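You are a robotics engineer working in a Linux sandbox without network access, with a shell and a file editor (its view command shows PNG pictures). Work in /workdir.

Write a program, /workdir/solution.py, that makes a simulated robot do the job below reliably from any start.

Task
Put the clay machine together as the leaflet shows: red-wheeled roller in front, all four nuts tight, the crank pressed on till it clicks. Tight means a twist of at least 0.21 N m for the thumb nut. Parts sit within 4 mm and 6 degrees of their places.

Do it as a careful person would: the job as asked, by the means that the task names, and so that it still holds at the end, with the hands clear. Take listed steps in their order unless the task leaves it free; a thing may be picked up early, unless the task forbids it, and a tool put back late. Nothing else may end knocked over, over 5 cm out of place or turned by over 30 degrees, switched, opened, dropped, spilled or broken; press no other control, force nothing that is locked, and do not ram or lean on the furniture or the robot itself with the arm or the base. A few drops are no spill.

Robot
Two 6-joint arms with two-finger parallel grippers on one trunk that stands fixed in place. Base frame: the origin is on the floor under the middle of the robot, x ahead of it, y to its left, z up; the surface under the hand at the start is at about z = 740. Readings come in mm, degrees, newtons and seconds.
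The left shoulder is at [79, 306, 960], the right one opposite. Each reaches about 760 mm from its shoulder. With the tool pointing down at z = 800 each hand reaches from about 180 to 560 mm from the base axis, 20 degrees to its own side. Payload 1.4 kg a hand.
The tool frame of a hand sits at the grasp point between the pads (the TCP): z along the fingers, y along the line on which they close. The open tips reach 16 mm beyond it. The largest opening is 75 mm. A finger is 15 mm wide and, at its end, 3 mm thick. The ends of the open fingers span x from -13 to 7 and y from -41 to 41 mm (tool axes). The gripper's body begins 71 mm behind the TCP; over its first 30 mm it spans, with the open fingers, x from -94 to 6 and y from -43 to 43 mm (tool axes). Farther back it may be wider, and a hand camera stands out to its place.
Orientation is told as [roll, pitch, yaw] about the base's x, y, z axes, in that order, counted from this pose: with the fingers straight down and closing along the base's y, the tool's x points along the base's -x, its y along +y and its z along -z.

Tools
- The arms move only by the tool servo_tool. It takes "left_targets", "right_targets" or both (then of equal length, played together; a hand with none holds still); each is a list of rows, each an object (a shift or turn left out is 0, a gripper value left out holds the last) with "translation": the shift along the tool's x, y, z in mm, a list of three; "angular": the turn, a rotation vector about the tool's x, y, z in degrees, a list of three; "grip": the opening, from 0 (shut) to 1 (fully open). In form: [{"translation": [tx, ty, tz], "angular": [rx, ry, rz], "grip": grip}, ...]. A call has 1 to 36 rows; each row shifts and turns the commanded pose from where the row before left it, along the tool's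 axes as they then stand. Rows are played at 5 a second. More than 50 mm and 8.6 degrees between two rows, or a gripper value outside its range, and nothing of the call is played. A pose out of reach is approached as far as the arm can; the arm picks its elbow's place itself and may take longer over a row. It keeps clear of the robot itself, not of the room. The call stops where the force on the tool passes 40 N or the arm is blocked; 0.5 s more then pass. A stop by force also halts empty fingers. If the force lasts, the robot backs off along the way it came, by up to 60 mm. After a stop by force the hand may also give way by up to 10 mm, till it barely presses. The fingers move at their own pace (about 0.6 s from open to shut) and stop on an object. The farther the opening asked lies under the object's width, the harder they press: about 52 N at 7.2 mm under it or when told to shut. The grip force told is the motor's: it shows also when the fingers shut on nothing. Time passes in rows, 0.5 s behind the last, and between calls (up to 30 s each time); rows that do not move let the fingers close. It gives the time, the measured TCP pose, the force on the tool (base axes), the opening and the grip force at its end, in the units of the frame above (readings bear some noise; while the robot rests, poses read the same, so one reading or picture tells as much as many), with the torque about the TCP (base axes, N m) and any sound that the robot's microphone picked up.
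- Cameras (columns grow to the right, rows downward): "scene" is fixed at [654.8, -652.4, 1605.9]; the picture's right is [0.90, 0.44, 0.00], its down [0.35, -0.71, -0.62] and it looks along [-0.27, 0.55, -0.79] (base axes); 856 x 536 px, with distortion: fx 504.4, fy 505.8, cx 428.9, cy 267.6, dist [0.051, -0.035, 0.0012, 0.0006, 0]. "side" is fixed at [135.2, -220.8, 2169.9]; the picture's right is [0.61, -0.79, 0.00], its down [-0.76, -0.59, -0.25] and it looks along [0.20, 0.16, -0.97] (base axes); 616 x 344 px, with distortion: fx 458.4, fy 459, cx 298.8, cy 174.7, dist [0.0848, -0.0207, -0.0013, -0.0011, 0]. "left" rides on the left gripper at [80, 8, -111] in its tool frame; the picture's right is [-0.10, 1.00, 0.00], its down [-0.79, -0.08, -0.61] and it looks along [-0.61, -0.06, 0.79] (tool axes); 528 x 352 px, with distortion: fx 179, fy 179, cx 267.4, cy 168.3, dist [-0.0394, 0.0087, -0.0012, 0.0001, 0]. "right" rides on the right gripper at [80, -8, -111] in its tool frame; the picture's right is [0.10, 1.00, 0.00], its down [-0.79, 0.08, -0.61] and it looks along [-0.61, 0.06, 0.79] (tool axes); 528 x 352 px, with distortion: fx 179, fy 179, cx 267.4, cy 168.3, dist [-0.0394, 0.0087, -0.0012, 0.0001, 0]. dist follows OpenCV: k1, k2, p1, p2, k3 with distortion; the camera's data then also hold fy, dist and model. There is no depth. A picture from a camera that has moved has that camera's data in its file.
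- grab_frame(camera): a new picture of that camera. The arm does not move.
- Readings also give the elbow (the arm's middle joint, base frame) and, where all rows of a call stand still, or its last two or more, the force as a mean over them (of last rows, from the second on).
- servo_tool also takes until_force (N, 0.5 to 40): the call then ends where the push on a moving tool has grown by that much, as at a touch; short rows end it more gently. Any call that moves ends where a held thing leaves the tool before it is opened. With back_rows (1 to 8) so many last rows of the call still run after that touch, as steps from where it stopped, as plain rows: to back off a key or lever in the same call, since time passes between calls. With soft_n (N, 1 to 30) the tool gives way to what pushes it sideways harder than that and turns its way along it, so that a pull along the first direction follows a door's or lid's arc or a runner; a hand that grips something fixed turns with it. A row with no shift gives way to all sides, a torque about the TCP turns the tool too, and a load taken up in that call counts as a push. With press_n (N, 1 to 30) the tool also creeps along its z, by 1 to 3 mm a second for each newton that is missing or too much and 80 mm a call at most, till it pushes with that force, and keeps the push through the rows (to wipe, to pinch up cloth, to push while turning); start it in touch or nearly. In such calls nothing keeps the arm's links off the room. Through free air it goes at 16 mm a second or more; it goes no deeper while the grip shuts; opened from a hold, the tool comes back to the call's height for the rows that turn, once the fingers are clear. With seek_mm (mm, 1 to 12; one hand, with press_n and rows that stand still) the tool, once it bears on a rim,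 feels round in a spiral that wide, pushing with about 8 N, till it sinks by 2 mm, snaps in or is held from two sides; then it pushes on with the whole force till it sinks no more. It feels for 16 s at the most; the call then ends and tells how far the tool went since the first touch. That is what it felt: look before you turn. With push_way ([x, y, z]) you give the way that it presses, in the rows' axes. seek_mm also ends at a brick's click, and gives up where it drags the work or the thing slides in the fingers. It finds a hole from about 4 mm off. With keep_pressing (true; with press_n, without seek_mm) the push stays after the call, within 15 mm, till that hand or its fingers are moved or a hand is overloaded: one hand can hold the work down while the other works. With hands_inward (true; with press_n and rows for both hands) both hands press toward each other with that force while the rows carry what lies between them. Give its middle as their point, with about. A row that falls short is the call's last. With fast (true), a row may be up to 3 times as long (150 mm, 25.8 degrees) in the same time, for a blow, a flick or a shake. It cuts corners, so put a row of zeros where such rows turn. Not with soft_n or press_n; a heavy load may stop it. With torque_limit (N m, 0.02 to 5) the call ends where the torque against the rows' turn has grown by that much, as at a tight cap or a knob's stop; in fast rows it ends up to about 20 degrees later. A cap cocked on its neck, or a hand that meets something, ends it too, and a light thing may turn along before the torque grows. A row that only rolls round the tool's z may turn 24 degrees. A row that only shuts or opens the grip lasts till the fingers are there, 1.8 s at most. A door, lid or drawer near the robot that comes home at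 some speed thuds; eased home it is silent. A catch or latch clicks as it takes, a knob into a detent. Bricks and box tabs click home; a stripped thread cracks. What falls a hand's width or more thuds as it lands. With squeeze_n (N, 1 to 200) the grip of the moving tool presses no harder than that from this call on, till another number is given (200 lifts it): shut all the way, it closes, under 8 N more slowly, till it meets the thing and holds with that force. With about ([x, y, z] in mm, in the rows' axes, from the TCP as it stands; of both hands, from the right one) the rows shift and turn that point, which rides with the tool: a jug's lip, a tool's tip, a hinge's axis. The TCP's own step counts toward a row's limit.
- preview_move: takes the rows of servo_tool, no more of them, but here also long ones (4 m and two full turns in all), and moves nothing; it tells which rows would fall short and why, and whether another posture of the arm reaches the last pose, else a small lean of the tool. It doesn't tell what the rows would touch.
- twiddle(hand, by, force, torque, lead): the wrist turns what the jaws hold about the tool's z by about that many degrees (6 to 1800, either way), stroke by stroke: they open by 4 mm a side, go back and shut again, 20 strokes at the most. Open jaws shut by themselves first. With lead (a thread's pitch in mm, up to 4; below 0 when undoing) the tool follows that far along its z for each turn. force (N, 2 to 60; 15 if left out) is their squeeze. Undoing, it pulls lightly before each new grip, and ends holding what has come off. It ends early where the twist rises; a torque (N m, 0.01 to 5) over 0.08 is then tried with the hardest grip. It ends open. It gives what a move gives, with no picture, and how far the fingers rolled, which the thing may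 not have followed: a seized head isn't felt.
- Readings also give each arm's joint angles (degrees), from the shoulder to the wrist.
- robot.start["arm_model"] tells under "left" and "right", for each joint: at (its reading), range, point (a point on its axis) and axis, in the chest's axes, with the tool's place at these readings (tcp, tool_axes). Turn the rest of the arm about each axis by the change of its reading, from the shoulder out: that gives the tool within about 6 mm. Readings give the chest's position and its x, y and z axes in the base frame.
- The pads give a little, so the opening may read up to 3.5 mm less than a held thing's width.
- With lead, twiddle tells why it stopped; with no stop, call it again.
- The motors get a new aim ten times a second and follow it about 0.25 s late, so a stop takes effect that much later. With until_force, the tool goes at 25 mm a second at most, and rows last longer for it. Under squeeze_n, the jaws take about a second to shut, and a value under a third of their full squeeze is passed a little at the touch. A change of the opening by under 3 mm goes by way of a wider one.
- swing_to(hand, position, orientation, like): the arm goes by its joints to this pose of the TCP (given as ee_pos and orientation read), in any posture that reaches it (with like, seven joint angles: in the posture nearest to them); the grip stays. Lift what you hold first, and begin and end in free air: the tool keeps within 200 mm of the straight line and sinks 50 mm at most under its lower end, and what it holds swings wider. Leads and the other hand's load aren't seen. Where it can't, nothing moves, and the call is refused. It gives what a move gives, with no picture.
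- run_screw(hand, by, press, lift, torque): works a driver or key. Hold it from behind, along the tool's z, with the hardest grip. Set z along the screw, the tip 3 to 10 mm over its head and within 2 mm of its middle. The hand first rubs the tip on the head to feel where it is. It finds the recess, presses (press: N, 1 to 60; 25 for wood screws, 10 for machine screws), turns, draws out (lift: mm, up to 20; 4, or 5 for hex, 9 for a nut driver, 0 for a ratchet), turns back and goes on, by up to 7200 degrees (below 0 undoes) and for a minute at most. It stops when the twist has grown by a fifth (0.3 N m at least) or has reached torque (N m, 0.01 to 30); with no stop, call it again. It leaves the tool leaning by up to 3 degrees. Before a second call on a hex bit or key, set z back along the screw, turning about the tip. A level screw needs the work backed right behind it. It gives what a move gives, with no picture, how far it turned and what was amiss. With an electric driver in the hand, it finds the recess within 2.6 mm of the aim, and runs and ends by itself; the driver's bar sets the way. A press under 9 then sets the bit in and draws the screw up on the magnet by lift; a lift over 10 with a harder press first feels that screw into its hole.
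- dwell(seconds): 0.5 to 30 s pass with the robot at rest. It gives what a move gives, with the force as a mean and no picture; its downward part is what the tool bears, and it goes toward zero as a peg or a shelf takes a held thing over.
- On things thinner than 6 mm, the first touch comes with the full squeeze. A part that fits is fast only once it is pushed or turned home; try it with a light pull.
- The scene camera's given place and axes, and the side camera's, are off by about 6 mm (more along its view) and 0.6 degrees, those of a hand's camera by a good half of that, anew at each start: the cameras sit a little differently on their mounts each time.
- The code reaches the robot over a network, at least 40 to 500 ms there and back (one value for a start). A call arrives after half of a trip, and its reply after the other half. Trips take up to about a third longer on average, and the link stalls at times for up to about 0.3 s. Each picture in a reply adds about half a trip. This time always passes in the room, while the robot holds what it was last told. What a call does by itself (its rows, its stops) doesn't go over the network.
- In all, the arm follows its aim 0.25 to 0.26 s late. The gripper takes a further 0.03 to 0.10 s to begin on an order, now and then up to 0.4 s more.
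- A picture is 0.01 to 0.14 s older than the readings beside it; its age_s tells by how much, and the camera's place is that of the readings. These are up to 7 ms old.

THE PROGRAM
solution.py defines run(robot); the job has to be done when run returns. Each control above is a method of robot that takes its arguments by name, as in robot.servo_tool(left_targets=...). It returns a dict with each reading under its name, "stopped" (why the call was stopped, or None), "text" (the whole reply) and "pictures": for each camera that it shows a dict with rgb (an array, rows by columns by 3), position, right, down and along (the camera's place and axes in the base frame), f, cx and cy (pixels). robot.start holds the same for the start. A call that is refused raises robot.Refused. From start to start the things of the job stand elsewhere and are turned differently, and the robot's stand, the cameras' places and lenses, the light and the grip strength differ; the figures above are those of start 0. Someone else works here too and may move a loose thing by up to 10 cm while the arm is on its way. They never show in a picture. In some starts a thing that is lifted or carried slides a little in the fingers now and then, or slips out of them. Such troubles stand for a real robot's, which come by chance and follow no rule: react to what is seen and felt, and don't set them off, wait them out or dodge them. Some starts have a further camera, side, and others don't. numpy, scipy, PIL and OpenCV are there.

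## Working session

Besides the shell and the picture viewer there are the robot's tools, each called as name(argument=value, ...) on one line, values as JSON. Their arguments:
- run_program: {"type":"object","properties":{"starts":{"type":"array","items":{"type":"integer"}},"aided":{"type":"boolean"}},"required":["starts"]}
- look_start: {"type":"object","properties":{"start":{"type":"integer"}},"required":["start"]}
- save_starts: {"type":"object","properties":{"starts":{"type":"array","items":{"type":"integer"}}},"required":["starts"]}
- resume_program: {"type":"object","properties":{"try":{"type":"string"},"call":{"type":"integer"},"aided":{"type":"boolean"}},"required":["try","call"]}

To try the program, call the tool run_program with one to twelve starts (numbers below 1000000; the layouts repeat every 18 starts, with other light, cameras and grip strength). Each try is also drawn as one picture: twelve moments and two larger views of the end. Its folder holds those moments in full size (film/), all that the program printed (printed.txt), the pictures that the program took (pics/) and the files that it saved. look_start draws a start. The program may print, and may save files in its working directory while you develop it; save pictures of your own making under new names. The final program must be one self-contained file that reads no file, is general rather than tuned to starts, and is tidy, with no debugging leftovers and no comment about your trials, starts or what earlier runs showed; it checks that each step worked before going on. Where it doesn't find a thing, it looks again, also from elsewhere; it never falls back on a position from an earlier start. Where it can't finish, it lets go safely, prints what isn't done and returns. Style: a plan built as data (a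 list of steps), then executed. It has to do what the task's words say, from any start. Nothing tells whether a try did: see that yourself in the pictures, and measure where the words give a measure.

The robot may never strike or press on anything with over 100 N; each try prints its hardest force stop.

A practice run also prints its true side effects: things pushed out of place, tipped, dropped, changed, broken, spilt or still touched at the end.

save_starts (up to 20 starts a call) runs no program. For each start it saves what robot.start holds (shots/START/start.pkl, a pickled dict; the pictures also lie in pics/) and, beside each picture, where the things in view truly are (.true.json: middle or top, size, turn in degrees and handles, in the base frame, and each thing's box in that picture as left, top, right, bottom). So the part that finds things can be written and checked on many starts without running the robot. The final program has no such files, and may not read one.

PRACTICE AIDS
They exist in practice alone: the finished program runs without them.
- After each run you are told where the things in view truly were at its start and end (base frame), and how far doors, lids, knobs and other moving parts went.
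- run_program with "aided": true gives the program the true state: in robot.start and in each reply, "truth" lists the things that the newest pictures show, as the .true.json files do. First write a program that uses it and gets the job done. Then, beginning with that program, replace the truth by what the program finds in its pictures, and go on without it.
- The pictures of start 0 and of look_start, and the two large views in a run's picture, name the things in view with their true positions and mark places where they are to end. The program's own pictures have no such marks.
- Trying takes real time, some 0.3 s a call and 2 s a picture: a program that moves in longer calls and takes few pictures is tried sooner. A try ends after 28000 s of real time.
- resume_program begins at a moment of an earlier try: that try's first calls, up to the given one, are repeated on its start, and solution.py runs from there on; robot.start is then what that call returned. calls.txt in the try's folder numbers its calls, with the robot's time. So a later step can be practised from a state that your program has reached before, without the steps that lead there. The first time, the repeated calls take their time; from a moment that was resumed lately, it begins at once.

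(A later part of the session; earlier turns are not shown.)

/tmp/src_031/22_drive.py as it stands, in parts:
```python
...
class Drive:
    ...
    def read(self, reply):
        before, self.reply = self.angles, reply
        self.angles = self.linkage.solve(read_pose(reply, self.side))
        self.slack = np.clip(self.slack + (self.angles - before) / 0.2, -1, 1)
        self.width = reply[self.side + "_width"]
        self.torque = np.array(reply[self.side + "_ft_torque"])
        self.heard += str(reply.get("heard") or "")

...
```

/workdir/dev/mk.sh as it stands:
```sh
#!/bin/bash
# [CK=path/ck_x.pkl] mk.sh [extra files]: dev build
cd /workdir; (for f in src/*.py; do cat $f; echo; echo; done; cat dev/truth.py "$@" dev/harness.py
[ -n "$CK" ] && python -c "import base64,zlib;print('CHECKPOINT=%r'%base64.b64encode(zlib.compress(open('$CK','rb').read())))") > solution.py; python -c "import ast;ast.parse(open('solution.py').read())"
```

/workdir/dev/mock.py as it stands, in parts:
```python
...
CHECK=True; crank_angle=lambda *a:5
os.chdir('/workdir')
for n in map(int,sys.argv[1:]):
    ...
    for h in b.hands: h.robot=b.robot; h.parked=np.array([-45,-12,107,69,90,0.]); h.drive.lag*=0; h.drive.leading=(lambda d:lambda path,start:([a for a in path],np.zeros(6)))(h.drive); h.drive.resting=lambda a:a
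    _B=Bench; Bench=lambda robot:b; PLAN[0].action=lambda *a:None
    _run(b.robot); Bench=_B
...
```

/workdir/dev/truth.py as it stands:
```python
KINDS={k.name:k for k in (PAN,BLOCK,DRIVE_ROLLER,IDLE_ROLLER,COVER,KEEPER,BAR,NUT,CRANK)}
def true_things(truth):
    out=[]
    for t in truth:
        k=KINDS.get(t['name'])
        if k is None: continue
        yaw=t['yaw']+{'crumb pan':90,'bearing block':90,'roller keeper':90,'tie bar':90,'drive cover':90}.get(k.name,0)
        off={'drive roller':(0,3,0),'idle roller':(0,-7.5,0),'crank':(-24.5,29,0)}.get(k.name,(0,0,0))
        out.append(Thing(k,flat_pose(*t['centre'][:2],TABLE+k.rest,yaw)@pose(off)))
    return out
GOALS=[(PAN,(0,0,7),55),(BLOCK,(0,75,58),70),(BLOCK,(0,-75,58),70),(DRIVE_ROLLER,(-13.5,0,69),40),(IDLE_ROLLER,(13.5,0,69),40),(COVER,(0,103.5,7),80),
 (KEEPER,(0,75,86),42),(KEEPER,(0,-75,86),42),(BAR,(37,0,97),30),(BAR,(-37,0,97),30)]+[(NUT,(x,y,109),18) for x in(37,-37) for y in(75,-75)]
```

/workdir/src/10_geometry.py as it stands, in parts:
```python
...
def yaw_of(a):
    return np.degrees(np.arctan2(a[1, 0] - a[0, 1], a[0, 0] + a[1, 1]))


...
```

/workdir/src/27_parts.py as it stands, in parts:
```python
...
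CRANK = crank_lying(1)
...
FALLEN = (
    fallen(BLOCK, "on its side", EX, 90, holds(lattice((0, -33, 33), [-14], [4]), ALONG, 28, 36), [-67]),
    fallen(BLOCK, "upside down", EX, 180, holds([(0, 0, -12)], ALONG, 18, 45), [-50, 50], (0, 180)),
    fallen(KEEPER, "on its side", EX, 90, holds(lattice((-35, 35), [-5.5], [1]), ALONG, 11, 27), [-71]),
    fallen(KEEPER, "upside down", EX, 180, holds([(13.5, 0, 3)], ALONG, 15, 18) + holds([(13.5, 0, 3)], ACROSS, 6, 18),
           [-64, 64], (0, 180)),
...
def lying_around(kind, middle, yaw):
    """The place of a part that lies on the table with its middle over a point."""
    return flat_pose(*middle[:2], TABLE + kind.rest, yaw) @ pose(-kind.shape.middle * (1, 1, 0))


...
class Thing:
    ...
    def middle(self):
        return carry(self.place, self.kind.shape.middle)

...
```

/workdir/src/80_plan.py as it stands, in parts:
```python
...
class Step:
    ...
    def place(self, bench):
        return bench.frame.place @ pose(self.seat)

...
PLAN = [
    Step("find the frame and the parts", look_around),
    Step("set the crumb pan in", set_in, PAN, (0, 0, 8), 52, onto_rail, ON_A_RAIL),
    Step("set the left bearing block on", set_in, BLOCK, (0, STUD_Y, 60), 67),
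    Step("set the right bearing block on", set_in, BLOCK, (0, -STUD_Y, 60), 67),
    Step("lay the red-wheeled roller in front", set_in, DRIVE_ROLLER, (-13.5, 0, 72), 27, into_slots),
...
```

```bash
cd /workdir; cat > /tmp/m2.py <<'EOF'
src=open('/workdir/dev/mock.py').read()
src=src.replace("    _B=Bench;","""    c=next(t for t in b.things if t.kind is CRANK); c.kind=FALLEN[-1]; c.place=lying_around(c.kind,c.middle(),yaw_of(c.place))
    for s in _PLAN[1:]:
        if s.action in (set_in,start_nut):
            t=next(t for t in b.things if t.kind is s.kind and not t.fitted); t.place=s.place(b); t.fitted=True
    PLAN[:]=[_PLAN[0]]+_PLAN[-3:]
    _B=Bench;""").replace("os.chdir('/workdir')","os.chdir('/workdir'); _PLAN=list(PLAN)")
exec(src)
EOF
V=1 python /tmp/m2.py 0 11 3 2>&1 | grep -v over | cut -c1-200; cat /tmp/mock.txt
```

```text
press the crank on crank right cost 1.7 az 0 pitch 15.0 [-25. -23.  -6.] None
   press 1 [ 1.43  4.44  1.08  1.05 -0.21  0.17] 5.6 snap None
let the crank hang straight down right 1.5366282637179056 90 30.0
The clay machine is put together.
0 calls 32 rows 333 t7 {}
press the crank on crank left cost 1.7 az 0 pitch 22.5 [-25. -23.  -6.] None
   press 1 [-2.58  5.25 -1.02  1.24  0.28 -0.17] 5.6 snap None
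let the crank hang straight down right 1.5366282637179087 90 30.0
The clay machine is put together.
11 calls 35 rows 356 t7 {}
press the crank on crank left cost 1.9 az 0 pitch 22.5 [-25. -23.  -6.] None
   press 1 [-2.5   5.4  -0.92  1.31  0.28 -0.28] 5.6 snap None
let the crank hang straight down left 1.5510975503711013 -90 7.5
The clay machine is put together.
3 calls 29 rows 274 t4 {}
The clay machine is put together.
0 calls 709 rows 6908 t157 {}
The clay machine is put together.
3 calls 545 rows 5764 t98 {}
```

```bash
cd /workdir; dev/mk.sh; rm -rf /tmp/src_033; cp -r src /tmp/src_033; pgrep -fa python; df -h /workdir | tail -1
```

```text
/dev/vda        252G  7.8G   74G  10% /
```

run_program(starts=[396,397,398,400,404,407,408,409,410,411,412,413], aided=true)

```text
start 396: the program ran to its end; ended at 2519 s after 887 calls; force stops 0; side effects: none; picture: runs/033_start396/film.png
truly, at the start (base frame, mm): crumb pan middle [394.0, -412.0, 750.0], turned -83.0 degrees; bearing block middle [362.0, 270.0, 754.0], turned -31.0 degrees; roller keeper middle [683.0, -199.0, 752.0], turned 172.0 degrees; tie bar middle [470.0, -375.0, 746.0], turned -92.0 degrees; bearing block middle [504.0, 146.0, 754.0], turned 70.0 degrees; roller keeper middle [670.0, 91.0, 752.0], turned 176.0 degrees; tie bar middle [513.0, -297.0, 746.0], turned 94.0 degrees; drive roller middle [380.0, -182.0, 760.0], turned 4.0 degrees; idle roller middle [440.0, -168.0, 760.0], turned 4.0 degrees; drive cover middle [555.0, 279.0, 791.0], turned 79.0 degrees; crank middle [609.0, -342.0, 750.0], turned -29.0 degrees; thumb nut middle [461.0, 215.0, 748.0], turned -126.0 degrees; thumb nut middle [330.0, 3.0, 748.0], turned -159.0 degrees; thumb nut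 middle [465.0, 85.0, 748.0], turned -23.0 degrees; thumb nut middle [610.0, 55.0, 748.0], turned -77.0 degrees; roller rest middle [411.0, -176.0, 747.0], turned -86.0 degrees
truly, at the end (base frame, mm): crumb pan middle [560.0, -113.0, 758.0], turned 90.0 degrees; bearing block middle [559.0, -186.0, 814.0], turned -90.0 degrees; roller keeper middle [560.0, -35.0, 828.0], turned 90.0 degrees; tie bar middle [597.0, -111.0, 846.0], turned 90.0 degrees; bearing block middle [560.0, -35.0, 814.0], turned 90.0 degrees; roller keeper middle [559.0, -185.0, 828.0], turned -90.0 degrees; tie bar middle [523.0, -110.0, 846.0], turned 90.0 degrees; drive roller middle [546.0, -113.0, 812.0], turned 180.0 degrees; idle roller middle [573.0, -104.0, 812.0], turned -180.0 degrees; drive cover middle [560.0, -8.0, 799.0], turned -90.0 degrees; crank middle [546.0, -232.0, 787.0], turned 172.0 degrees; thumb nut middle [597.0, -185.0, 860.0], turned 146.0 degrees; thumb nut middle [523.0, -35.0, 860.0], turned 67.0 degrees; thumb nut middle [597.0, -35.0, 860.0], turned -92.0 degrees; thumb nut middle [523.0, -185.0, 860.0], turned -48.0 degrees; roller rest middle [410.0, -176.0, 747.0], turned -86.0 degrees
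press the crank on: the crank has slipped out of the fingers
The clay machine is put together.

start 397: the program ran to its end; ended at 2711 s after 984 calls; force stops 0; side effects: none; picture: runs/033_start397/film.png
truly, at the start (base frame, mm): crumb pan middle [364.0, -328.0, 750.0], turned 112.0 degrees; bearing block middle [689.0, 193.0, 754.0], turned -169.0 degrees; roller keeper middle [490.0, 79.0, 752.0], turned 174.0 degrees; tie bar middle [496.0, -351.0, 746.0], turned 66.0 degrees; bearing block middle [534.0, 264.0, 754.0], turned 111.0 degrees; roller keeper middle [655.0, 60.0, 752.0], turned -89.0 degrees; tie bar middle [641.0, -265.0, 746.0], turned 24.0 degrees; drive roller middle [368.0, -111.0, 760.0], turned -14.0 degrees; idle roller middle [429.0, -115.0, 760.0], turned -14.0 degrees; drive cover middle [429.0, 224.0, 791.0], turned -138.0 degrees; crank middle [664.0, -400.0, 750.0], turned 12.0 degrees; thumb nut middle [345.0, 132.0, 748.0], turned -99.0 degrees; thumb nut middle [442.0, 61.0, 748.0], turned -84.0 degrees; thumb nut middle [566.0, 190.0, 748.0], turned -116.0 degrees; thumb nut middle [555.0, 107.0, 748.0], turned -100.0 degrees; roller rest middle [399.0, -115.0, 747.0], turned -104.0 degrees
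truly, at the end (base frame, mm): crumb pan middle [561.0, -110.0, 758.0], turned -90.0 degrees; bearing block middle [560.0, -186.0, 814.0], turned -90.0 degrees; roller keeper middle [561.0, -35.0, 828.0], turned 90.0 degrees; tie bar middle [524.0, -111.0, 846.0], turned 90.0 degrees; bearing block middle [560.0, -35.0, 814.0], turned 90.0 degrees; roller keeper middle [560.0, -186.0, 828.0], turned -90.0 degrees; tie bar middle [597.0, -111.0, 846.0], turned 90.0 degrees; drive roller middle [546.0, -113.0, 812.0], turned -180.0 degrees; idle roller middle [574.0, -105.0, 812.0], turned -180.0 degrees; drive cover middle [559.0, -6.0, 803.0], turned -89.0 degrees; crank middle [548.0, -231.0, 787.0], turned 0.0 degrees; thumb nut middle [597.0, -185.0, 860.0], turned 117.0 degrees; thumb nut middle [597.0, -35.0, 860.0], turned -130.0 degrees; thumb nut middle [523.0, -185.0, 860.0], turned -144.0 degrees; thumb nut middle [523.0, -35.0, 860.0], turned -165.0 degrees
The clay machine is put together.

start 398: the program ran to its end; ended at 2425 s after 780 calls; force stops 0; side effects: none; picture: runs/033_start398/film.png
truly, at the start (base frame, mm): crumb pan middle [314.0, -283.0, 750.0], turned -91.0 degrees; bearing block middle [420.0, -80.0, 754.0], turned 170.0 degrees; roller keeper middle [591.0, -89.0, 752.0], turned -13.0 degrees; tie bar middle [394.0, -287.0, 746.0], turned -96.0 degrees; bearing block middle [544.0, 344.0, 754.0], turned -76.0 degrees; roller keeper middle [421.0, 280.0, 752.0], turned -4.0 degrees; tie bar middle [499.0, -405.0, 746.0], turned -4.0 degrees; drive roller middle [300.0, 1.0, 760.0], turned -2.0 degrees; idle roller middle [360.0, 9.0, 760.0], turned -2.0 degrees; drive cover middle [495.0,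 167.0, 791.0], turned -91.0 degrees; crank middle [522.0, -209.0, 750.0], turned -35.0 degrees; thumb nut middle [314.0, 260.0, 748.0], turned -58.0 degrees; thumb nut middle [304.0, 154.0, 748.0], turned 15.0 degrees; thumb nut middle [516.0, 289.0, 748.0], turned -3.0 degrees; thumb nut middle [555.0, 240.0, 748.0], turned -117.0 degrees; roller rest middle [331.0, 4.0, 747.0], turned -92.0 degrees
truly, at the end (base frame, mm): crumb pan middle [509.0, -10.0, 758.0], turned 90.0 degrees; bearing block middle [509.0, -86.0, 814.0], turned 90.0 degrees; roller keeper middle [510.0, -85.0, 828.0], turned -90.0 degrees; tie bar middle [546.0, -11.0, 846.0], turned -90.0 degrees; bearing block middle [509.0, 64.0, 814.0], turned -90.0 degrees; roller keeper middle [509.0, 65.0, 828.0], turned -90.0 degrees; tie bar middle [474.0, -10.0, 846.0], turned 90.0 degrees; drive roller middle [496.0, -14.0, 812.0], turned -180.0 degrees; idle roller middle [523.0, -4.0, 812.0], turned 0.0 degrees; drive cover middle [510.0, 92.0, 799.0], turned -90.0 degrees; crank middle [496.0, -132.0, 787.0], turned 4.0 degrees; thumb nut middle [473.0, -85.0, 860.0], turned 156.0 degrees; thumb nut middle [547.0, -85.0, 860.0], turned -108.0 degrees; thumb nut middle [473.0, 65.0, 860.0], turned -50.0 degrees; thumb nut middle [547.0, 65.0, 860.0], turned 172.0 degrees; stepping stone middle [550.0, -585.0, 747.0], turned -90.0 degrees
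The clay machine is put together.

start 400: the program ran to its end; ended at 2272 s after 770 calls; force stops 0; side effects: none; picture: runs/033_start400/film.png
truly, at the start (base frame, mm): crumb pan middle [334.0, -268.0, 750.0], turned -40.0 degrees; bearing block middle [352.0, 204.0, 754.0], turned 80.0 degrees; roller keeper middle [605.0, 150.0, 752.0], turned 13.0 degrees; tie bar middle [476.0, -239.0, 746.0], turned 113.0 degrees; bearing block middle [545.0, 253.0, 754.0], turned -18.0 degrees; roller keeper middle [544.0, 389.0, 752.0], turned 13.0 degrees; tie bar middle [573.0, -89.0, 746.0], turned -177.0 degrees; drive roller middle [294.0, -21.0, 760.0], turned -9.0 degrees; idle roller middle [355.0, -21.0, 760.0], turned -9.0 degrees; drive cover middle [456.0, 388.0, 791.0], turned 101.0 degrees; crank middle [678.0, -199.0, 750.0], turned -15.0 degrees; thumb nut middle [271.0, 268.0, 748.0], turned -89.0 degrees; thumb nut middle [362.0, 266.0, 748.0], turned -95.0 degrees; thumb nut middle [422.0, 278.0, 748.0], turned -53.0 degrees; thumb nut middle [617.0, 273.0, 748.0], turned -86.0 degrees; roller rest middle [325.0, -22.0, 747.0], turned -99.0 degrees
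truly, at the end (base frame, mm): crumb pan middle [511.0, 42.0, 758.0], turned -90.0 degrees; bearing block middle [510.0, -35.0, 814.0], turned 90.0 degrees; roller keeper middle [510.0, -35.0, 828.0], turned 90.0 degrees; tie bar middle [547.0, 40.0, 846.0], turned 90.0 degrees; bearing block middle [510.0, 116.0, 814.0], turned 90.0 degrees; roller keeper middle [510.0, 115.0, 828.0], turned -90.0 degrees; tie bar middle [473.0, 41.0, 846.0], turned -90.0 degrees; drive roller middle [496.0, 37.0, 812.0], turned -180.0 degrees; idle roller middle [523.0, 48.0, 812.0], turned 0.0 degrees; drive cover middle [509.0, 144.0, 799.0], turned -90.0 degrees; crank middle [498.0, -81.0, 787.0], turned 1.0 degrees; thumb nut middle [473.0, -35.0, 860.0], turned 105.0 degrees; thumb nut middle [547.0, -35.0, 860.0], turned 120.0 degrees; thumb nut middle [473.0, 115.0, 860.0], turned -92.0 degrees; thumb nut middle [547.0, 115.0, 860.0], turned -168.0 degrees; stepping stone middle [550.0, -535.0, 747.0], turned -90.0 degrees
The clay machine is put together.

start 404: the program ran to its end; ended at 2569 s after 937 calls; force stops 0; side effects: none; picture: runs/033_start404/film.png
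truly, at the start (base frame, mm): crumb pan middle [342.0, -382.0, 750.0], turned -85.0 degrees; bearing block middle [385.0, 182.0, 754.0], turned 76.0 degrees; roller keeper middle [480.0, -83.0, 754.0], turned -156.0 degrees; tie bar middle [443.0, -447.0, 746.0], turned 59.0 degrees; bearing block middle [433.0, 30.0, 754.0], turned -39.0 degrees; roller keeper middle [618.0, 201.0, 752.0], turned -1.0 degrees; tie bar middle [527.0, -415.0, 746.0], turned -94.0 degrees; drive roller middle [326.0, -152.0, 760.0], turned 1.0 degrees; idle roller middle [386.0, -141.0, 760.0], turned 1.0 degrees; drive cover middle [416.0, 117.0, 791.0], turned 78.0 degrees; crank middle [615.0, -282.0, 750.0], turned 32.0 degrees; thumb nut middle [448.0, 235.0, 748.0], turned -66.0 degrees; thumb nut middle [345.0, 8.0, 748.0], turned -63.0 degrees; thumb nut middle [543.0, 129.0, 748.0], turned -95.0 degrees; thumb nut middle [608.0, 96.0, 748.0], turned -73.0 degrees; roller rest middle [357.0, -148.0, 747.0], turned -89.0 degrees
truly, at the end (base frame, mm): crumb pan middle [559.0, -108.0, 758.0], turned 90.0 degrees; bearing block middle [561.0, -186.0, 814.0], turned 90.0 degrees; roller keeper middle [560.0, -35.0, 828.0], turned -90.0 degrees; tie bar middle [522.0, -110.0, 846.0], turned 90.0 degrees; bearing block middle [560.0, -35.0, 814.0], turned -90.0 degrees; roller keeper middle [560.0, -185.0, 828.0], turned -90.0 degrees; tie bar middle [597.0, -111.0, 846.0], turned 91.0 degrees; drive roller middle [547.0, -113.0, 812.0], turned -180.0 degrees; idle roller middle [574.0, -104.0, 812.0], turned -180.0 degrees; drive cover middle [558.0, -6.0, 803.0], turned -90.0 degrees; crank middle [547.0, -231.0, 787.0], turned 20.0 degrees; thumb nut middle [523.0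, -185.0, 860.0], turned -154.0 degrees; thumb nut middle [597.0, -35.0, 860.0], turned -148.0 degrees; thumb nut middle [597.0, -185.0, 860.0], turned -170.0 degrees; thumb nut middle [523.0, -35.0, 860.0], turned -145.0 degrees; roller rest middle [354.0, -148.0, 747.0], turned -89.0 degrees
set the crumb pan in: the right arm was stopped (stopped in row 9 (right hand): the held thing left the tool; the commande
set the right roller keeper on: the roller keeper has slipped out of the fingers
The clay machine is put together.

start 407: the program ran to its end; ended at 711 s after 263 calls; force stops 0; side effects: none; picture: runs/033_start407/film.png
truly, at the start (base frame, mm): crumb pan middle [315.0, -83.0, 750.0], turned -116.0 degrees; bearing block middle [433.0, 353.0, 754.0], turned -95.0 degrees; roller keeper middle [623.0, 226.0, 752.0], turned -20.0 degrees; tie bar middle [483.0, -285.0, 746.0], turned -61.0 degrees; bearing block middle [550.0, 437.0, 754.0], turned 73.0 degrees; roller keeper middle [312.0, 495.0, 752.0], turned 168.0 degrees; tie bar middle [585.0, 8.0, 746.0], turned 84.0 degrees; drive roller middle [306.0, 117.0, 760.0], turned 9.0 degrees; idle roller middle [363.0, 137.0, 760.0], turned 9.0 degrees; drive cover middle [417.0, 492.0, 791.0], turned 13.0 degrees; crank middle [464.0, -20.0, 750.0], turned -6.0 degrees; thumb nut middle [318.0, 391.0, 748.0], turned 38.0 degrees; thumb nut middle [322.0, 307.0, 748.0], turned -77.0 degrees; thumb nut middle [638.0, 414.0, 748.0], turned -110.0 degrees; thumb nut middle [526.0, 373.0, 748.0], turned -76.0 degrees; roller rest middle [335.0, 126.0, 747.0], turned -81.0 degrees
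truly, at the end (base frame, mm): crumb pan middle [511.0, 140.0, 758.0], turned -90.0 degrees; bearing block middle [509.0, 215.0, 814.0], turned -90.0 degrees; roller keeper middle [623.0, 226.0, 752.0], turned -20.0 degrees; tie bar middle [483.0, -285.0, 746.0], turned -61.0 degrees; bearing block middle [509.0, 65.0, 814.0], turned 90.0 degrees; roller keeper middle [511.0, 215.0, 850.0], turned 90.0 degrees; tie bar middle [585.0, 8.0, 746.0], turned 84.0 degrees; drive roller middle [495.0, 136.0, 812.0], turned 0.0 degrees; idle roller middle [523.0, 147.0, 812.0], turned 0.0 degrees; drive cover middle [509.0, 244.0, 799.0], turned -90.0 degrees; crank middle [464.0, -20.0, 750.0], turned -6.0 degrees; thumb nut middle [318.0, 391.0, 748.0], turned 38.0 degrees; thumb nut middle [322.0, 307.0, 748.0], turned -77.0 degrees; thumb nut middle [638.0, 414.0, 748.0], turned -110.0 degrees; thumb nut middle [526.0, 373.0, 748.0], turned -76.0 degrees; stepping stone middle [550.0, -435.0, 747.0], turned -90.0 degrees
Stopped: the roller keeper does not settle in its place. Not done: set the left roller keeper on; set the right roller keeper on; set the rear tie bar on; set the front tie bar on; start the rear left nut; tighten the rear left nut; start the front left nut; tighten the front left nut; start the rear right nut; tighten the rear right nut; start the front right nut; tighten the front right nut; press the crank on; let the crank hang straight down; look the machine over

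start 408: the program ran to its end; ended at 2508 s after 879 calls; force stops 0; side effects: none; picture: runs/033_start408/film.png
truly, at the start (base frame, mm): crumb pan middle [365.0, -237.0, 750.0], turned -76.0 degrees; bearing block middle [433.0, 203.0, 754.0], turned 98.0 degrees; roller keeper middle [454.0, 393.0, 752.0], turned 105.0 degrees; tie bar middle [472.0, -243.0, 746.0], turned -86.0 degrees; bearing block middle [614.0, 270.0, 754.0], turned 33.0 degrees; roller keeper middle [590.0, 392.0, 752.0], turned -80.0 degrees; tie bar middle [527.0, -315.0, 746.0], turned -78.0 degrees; drive roller middle [376.0, -13.0, 760.0], turned 3.0 degrees; idle roller middle [435.0, 1.0, 760.0], turned 3.0 degrees; drive cover middle [451.0, 286.0, 791.0], turned 98.0 degrees; crank middle [628.0, -208.0, 750.0], turned 20.0 degrees; thumb nut middle [325.0, 323.0, 748.0], turned -95.0 degrees; thumb nut middle [462.0, 136.0, 748.0], turned -71.0 degrees; thumb nut middle [708.0, 198.0, 748.0], turned -34.0 degrees; thumb nut middle [556.0, 157.0, 748.0], turned -65.0 degrees; roller rest middle [406.0, -7.0, 747.0], turned -87.0 degrees
truly, at the end (base frame, mm): crumb pan middle [561.0, -10.0, 758.0], turned 90.0 degrees; bearing block middle [560.0, 65.0, 814.0], turned 90.0 degrees; roller keeper middle [559.0, -86.0, 828.0], turned -90.0 degrees; tie bar middle [523.0, -10.0, 846.0], turned -90.0 degrees; bearing block middle [560.0, -86.0, 814.0], turned 90.0 degrees; roller keeper middle [559.0, 64.0, 828.0], turned -90.0 degrees; tie bar middle [596.0, -10.0, 846.0], turned 90.0 degrees; drive roller middle [546.0, -14.0, 812.0], turned -180.0 degrees; idle roller middle [574.0, -4.0, 812.0], turned 0.0 degrees; drive cover middle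 [560.0, 91.0, 799.0], turned -90.0 degrees; crank middle [546.0, -132.0, 787.0], turned 180.0 degrees; thumb nut middle [597.0, -85.0, 860.0], turned 103.0 degrees; thumb nut middle [523.0, 65.0, 860.0], turned -90.0 degrees; thumb nut middle [523.0, -85.0, 860.0], turned -106.0 degrees; thumb nut middle [597.0, 65.0, 860.0], turned 6.0 degrees
The clay machine is put together.

start 409: the program ran to its end; ended at 1484 s after 544 calls; force stops 0; side effects: none; picture: runs/033_start409/film.png
truly, at the start (base frame, mm): crumb pan middle [362.0, -458.0, 750.0], turned -33.0 degrees; bearing block middle [646.0, 185.0, 754.0], turned -28.0 degrees; roller keeper middle [616.0, -45.0, 752.0], turned 4.0 degrees; tie bar middle [540.0, -405.0, 746.0], turned 176.0 degrees; bearing block middle [388.0, 208.0, 754.0], turned -13.0 degrees; roller keeper middle [546.0, 143.0, 752.0], turned -58.0 degrees; tie bar middle [457.0, -213.0, 746.0], turned -19.0 degrees; drive roller middle [310.0, -69.0, 760.0], turned 13.0 degrees; idle roller middle [366.0, -45.0, 760.0], turned 13.0 degrees; drive cover middle [638.0, 290.0, 791.0], turned 22.0 degrees; crank middle [557.0, -328.0, 750.0], turned -33.0 degrees; thumb nut middle [288.0, 229.0, 748.0], turned 100.0 degrees; thumb nut middle [389.0, 92.0, 748.0], turned -89.0 degrees; thumb nut middle [492.0, 320.0, 748.0], turned -121.0 degrees; thumb nut middle [638.0, 102.0, 748.0], turned -70.0 degrees; roller rest middle [339.0, -58.0, 747.0], turned -77.0 degrees
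truly, at the end (base frame, mm): crumb pan middle [509.0, -63.0, 758.0], turned 90.0 degrees; bearing block middle [646.0, 185.0, 754.0], turned -28.0 degrees; roller keeper middle [616.0, -45.0, 752.0], turned 4.0 degrees; tie bar middle [540.0, -405.0, 746.0], turned 176.0 degrees; bearing block middle [388.0, 208.0, 754.0], turned -13.0 degrees; roller keeper middle [546.0, 143.0, 752.0], turned -58.0 degrees; tie bar middle [457.0, -213.0, 746.0], turned -19.0 degrees; drive roller middle [310.0, -69.0, 760.0], turned 13.0 degrees; idle roller middle [366.0, -45.0, 760.0], turned 13.0 degrees; drive cover middle [638.0, 290.0, 791.0], turned 22.0 degrees; crank middle [557.0, -328.0, 750.0], turned -33.0 degrees; thumb nut middle [288.0, 229.0, 748.0], turned 100.0 degrees; thumb nut middle [389.0, 92.0, 748.0], turned -89.0 degrees; thumb nut middle [492.0, 320.0, 748.0], turned -121.0 degrees; thumb nut middle [638.0, 102.0, 748.0], turned -70.0 degrees
set the crumb pan in: the crumb pan has slipped out of the fingers
set the crumb pan in: the fingers closed to 59 mm on the crumb pan
set the crumb pan in: the crumb pan cannot be taken as planned
set the crumb pan in: no hand can bring the crumb pan to its place
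set the crumb pan in: no hand can bring the crumb pan to its place
set the crumb pan in: no hand can bring the crumb pan to its place
set the crumb pan in: no hand can bring the crumb pan to its place
set the crumb pan in: no hand can bring the crumb pan to its place
set the crumb pan in: no hand can bring the crumb pan to its place
set the crumb pan in: no hand can bring the crumb pan to its place
Stopped: too many setbacks. Not done: set the crumb pan in; set the left bearing block on; set the right bearing block on; lay the red-wheeled roller in front; lay the blue-wheeled roller behind it; set the drive cover on; set the left roller keeper on; set the right roller keeper on; set the rear tie bar on; set the front tie bar on; start the rear left nut; tighten the rear left nut; start the front left nut; tighten the front left nut; start the rear right nut; tighten the rear right nut; start the front right nut; tighten the front right nut; press the crank on; let the crank hang straight down; look the machine over

start 410: the program ran to its end; ended at 2629 s after 787 calls; force stops 0; side effects: none; picture: runs/033_start410/film.png
truly, at the start (base frame, mm): crumb pan middle [325.0, -433.0, 750.0], turned -129.0 degrees; bearing block middle [381.0, 133.0, 754.0], turned -141.0 degrees; roller keeper middle [599.0, -67.0, 752.0], turned -174.0 degrees; tie bar middle [373.0, -259.0, 746.0], turned -17.0 degrees; bearing block middle [699.0, 224.0, 754.0], turned 154.0 degrees; roller keeper middle [557.0, 298.0, 752.0], turned -52.0 degrees; tie bar middle [505.0, -435.0, 746.0], turned -21.0 degrees; drive roller middle [304.0, -47.0, 760.0], turned -6.0 degrees; idle roller middle [364.0, -43.0, 760.0], turned -6.0 degrees; drive cover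 middle [397.0, 268.0, 791.0], turned 146.0 degrees; crank middle [541.0, -326.0, 750.0], turned 19.0 degrees; thumb nut middle [411.0, 365.0, 748.0], turned -89.0 degrees; thumb nut middle [286.0, 168.0, 748.0], turned 164.0 degrees; thumb nut middle [543.0, 197.0, 748.0], turned -97.0 degrees; thumb nut middle [598.0, 44.0, 748.0], turned -68.0 degrees; roller rest middle [335.0, -46.0, 747.0], turned -96.0 degrees
truly, at the end (base frame, mm): crumb pan middle [510.0, -61.0, 758.0], turned -90.0 degrees; bearing block middle [509.0, 16.0, 814.0], turned -90.0 degrees; roller keeper middle [510.0, -135.0, 828.0], turned 90.0 degrees; tie bar middle [473.0, -60.0, 846.0], turned 90.0 degrees; bearing block middle [510.0, -135.0, 814.0], turned 90.0 degrees; roller keeper middle [509.0, 15.0, 828.0], turned -90.0 degrees; tie bar middle [548.0, -59.0, 846.0], turned 90.0 degrees; drive roller middle [496.0, -63.0, 812.0], turned -180.0 degrees; idle roller middle [523.0, -54.0, 812.0], turned 0.0 degrees; drive cover middle [509.0, 42.0, 799.0], turned -90.0 degrees; crank middle [496.0, -181.0, 787.0], turned 177.0 degrees; thumb nut middle [473.0, 15.0, 860.0], turned -113.0 degrees; thumb nut middle [547.0, -135.0, 860.0], turned 1.0 degrees; thumb nut middle [547.0, 15.0, 860.0], turned -153.0 degrees; thumb nut middle [473.0, -135.0, 860.0], turned -96.0 degrees
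The clay machine is put together.

start 411: the program ran to its end; ended at 2542 s after 869 calls; force stops 0; side effects: none; picture: runs/033_start411/film.png
truly, at the start (base frame, mm): crumb pan middle [328.0, -198.0, 750.0], turned -40.0 degrees; bearing block middle [280.0, 446.0, 754.0], turned 13.0 degrees; roller keeper middle [608.0, -46.0, 752.0], turned -166.0 degrees; tie bar middle [436.0, -267.0, 746.0], turned -94.0 degrees; bearing block middle [520.0, 338.0, 754.0], turned -140.0 degrees; roller keeper middle [648.0, 336.0, 752.0], turned 62.0 degrees; tie bar middle [489.0, -279.0, 746.0], turned -83.0 degrees; drive roller middle [295.0, 20.0, 760.0], turned -12.0 degrees; idle roller middle [356.0, 18.0, 760.0], turned -12.0 degrees; drive cover middle [398.0, 299.0, 791.0], turned 62.0 degrees; crank middle [633.0, -166.0, 750.0], turned -32.0 degrees; thumb nut middle [301.0, 328.0, 748.0], turned -90.0 degrees; thumb nut middle [298.0, 248.0, 748.0], turned 128.0 degrees; thumb nut middle [665.0, 255.0, 748.0], turned -84.0 degrees; thumb nut middle [624.0, 148.0, 748.0], turned -59.0 degrees; roller rest middle [326.0, 18.0, 747.0], turned -102.0 degrees
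truly, at the end (base frame, mm): crumb pan middle [511.0, 37.0, 758.0], turned -90.0 degrees; bearing block middle [510.0, -36.0, 814.0], turned -90.0 degrees; roller keeper middle [510.0, -35.0, 828.0], turned 90.0 degrees; tie bar middle [473.0, 40.0, 846.0], turned -90.0 degrees; bearing block middle [509.0, 116.0, 814.0], turned -90.0 degrees; roller keeper middle [509.0, 115.0, 828.0], turned 90.0 degrees; tie bar middle [547.0, 39.0, 846.0], turned 90.0 degrees; drive roller middle [497.0, 37.0, 812.0], turned -179.0 degrees; idle roller middle [523.0, 47.0, 812.0], turned 0.0 degrees; drive cover middle [511.0, 144.0, 799.0], turned -90.0 degrees; crank middle [496.0, -81.0, 787.0], turned -180.0 degrees; thumb nut middle [473.0, 115.0, 860.0], turned 113.0 degrees; thumb nut middle [547.0, 115.0, 860.0], turned -155.0 degrees; thumb nut middle [547.0, -35.0, 860.0], turned -137.0 degrees; thumb nut middle [473.0, -35.0, 860.0], turned -88.0 degrees; stepping stone middle [550.0, -535.0, 747.0], turned -90.0 degrees
set the right roller keeper on: the fingers closed to 0 mm on the roller keeper
set the right roller keeper on: the fingers closed to 0 mm on the roller keeper
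set the right roller keeper on: the fingers closed to 0 mm on the roller keeper
The clay machine is put together.

start 412: the program ran to its end; ended at 2119 s after 743 calls; force stops 0; side effects: none; picture: runs/033_start412/film.png
truly, at the start (base frame, mm): crumb pan middle [295.0, -232.0, 750.0], turned -85.0 degrees; bearing block middle [508.0, 368.0, 754.0], turned 144.0 degrees; roller keeper middle [622.0, 191.0, 752.0], turned -20.0 degrees; tie bar middle [412.0, -242.0, 746.0], turned 106.0 degrees; bearing block middle [421.0, 257.0, 754.0], turned -111.0 degrees; roller keeper middle [688.0, 333.0, 752.0], turned -1.0 degrees; tie bar middle [500.0, -272.0, 746.0], turned 81.0 degrees; drive roller middle [296.0, -41.0, 760.0], turned -13.0 degrees; idle roller middle [357.0, -44.0, 760.0], turned -13.0 degrees; drive cover middle [393.0, 382.0, 791.0], turned 53.0 degrees; crank middle [578.0, -194.0, 750.0], turned -8.0 degrees; thumb nut middle [387.0, 187.0, 748.0], turned -62.0 degrees; thumb nut middle [357.0, 115.0, 748.0], turned 4.0 degrees; thumb nut middle [504.0, 228.0, 748.0], turned 23.0 degrees; thumb nut middle [559.0, 152.0, 748.0], turned -59.0 degrees; roller rest middle [327.0, -44.0, 747.0], turned -103.0 degrees
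truly, at the end (base frame, mm): crumb pan middle [511.0, -10.0, 758.0], turned -90.0 degrees; bearing block middle [511.0, -86.0, 814.0], turned 90.0 degrees; roller keeper middle [511.0, 65.0, 828.0], turned 90.0 degrees; tie bar middle [472.0, -9.0, 846.0], turned -90.0 degrees; bearing block middle [511.0, 64.0, 814.0], turned -90.0 degrees; roller keeper middle [511.0, -86.0, 828.0], turned -90.0 degrees; tie bar middle [547.0, -11.0, 846.0], turned 90.0 degrees; drive roller middle [497.0, -14.0, 812.0], turned 180.0 degrees; idle roller middle [524.0, -5.0, 812.0], turned 0.0 degrees; drive cover middle [511.0, 93.0, 799.0], turned -90.0 degrees; crank middle [497.0, -132.0, 787.0], turned 178.0 degrees; thumb nut middle [547.0, -85.0, 860.0], turned -147.0 degrees; thumb nut middle [473.0, 65.0, 860.0], turned -26.0 degrees; thumb nut middle [473.0, -85.0, 860.0], turned -50.0 degrees; thumb nut middle [547.0, 65.0, 860.0], turned 6.0 degrees; stepping stone middle [550.0, -585.0, 747.0], turned -90.0 degrees
set the left bearing block on: the bearing block is not where it was
The clay machine is put together.

start 413: the program ran to its end; ended at 2547 s after 891 calls; force stops 0; side effects: none; picture: runs/033_start413/film.png
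truly, at the start (base frame, mm): crumb pan middle [372.0, -422.0, 750.0], turned 63.0 degrees; bearing block middle [442.0, 149.0, 754.0], turned -88.0 degrees; roller keeper middle [415.0, 231.0, 752.0], turned -51.0 degrees; tie bar middle [490.0, -276.0, 746.0], turned -89.0 degrees; bearing block middle [544.0, 158.0, 754.0], turned -155.0 degrees; roller keeper middle [659.0, 342.0, 752.0], turned -103.0 degrees; tie bar middle [532.0, -241.0, 746.0], turned -94.0 degrees; drive roller middle [344.0, -85.0, 760.0], turned -9.0 degrees; idle roller middle [405.0, -84.0, 760.0], turned -9.0 degrees; drive cover middle [387.0, 342.0, 791.0], turned -136.0 degrees; crank middle [642.0, -275.0, 750.0], turned 13.0 degrees; thumb nut middle [328.0, 260.0, 748.0], turned -103.0 degrees; thumb nut middle [332.0, 83.0, 748.0], turned -102.0 degrees; thumb nut middle [684.0, 274.0, 748.0], turned 9.0 degrees; thumb nut middle [650.0, 143.0, 748.0], turned 61.0 degrees; roller rest middle [375.0, -86.0, 747.0], turned -99.0 degrees
truly, at the end (base frame, mm): crumb pan middle [559.0, -59.0, 758.0], turned 90.0 degrees; bearing block middle [561.0, -136.0, 814.0], turned -90.0 degrees; roller keeper middle [560.0, 15.0, 828.0], turned -90.0 degrees; tie bar middle [524.0, -61.0, 846.0], turned -90.0 degrees; bearing block middle [560.0, 15.0, 814.0], turned -90.0 degrees; roller keeper middle [561.0, -136.0, 828.0], turned -90.0 degrees; tie bar middle [597.0, -60.0, 846.0], turned -90.0 degrees; drive roller middle [547.0, -64.0, 812.0], turned -180.0 degrees; idle roller middle [574.0, -55.0, 812.0], turned -180.0 degrees; drive cover middle [560.0, 41.0, 799.0], turned -90.0 degrees; crank middle [546.0, -182.0, 787.0], turned 180.0 degrees; thumb nut middle [597.0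, -135.0, 860.0], turned 139.0 degrees; thumb nut middle [523.0, 15.0, 860.0], turned -8.0 degrees; thumb nut middle [523.0, -135.0, 860.0], turned -65.0 degrees; thumb nut middle [597.0, 15.0, 860.0], turned 9.0 degrees
The clay machine is put together.
```

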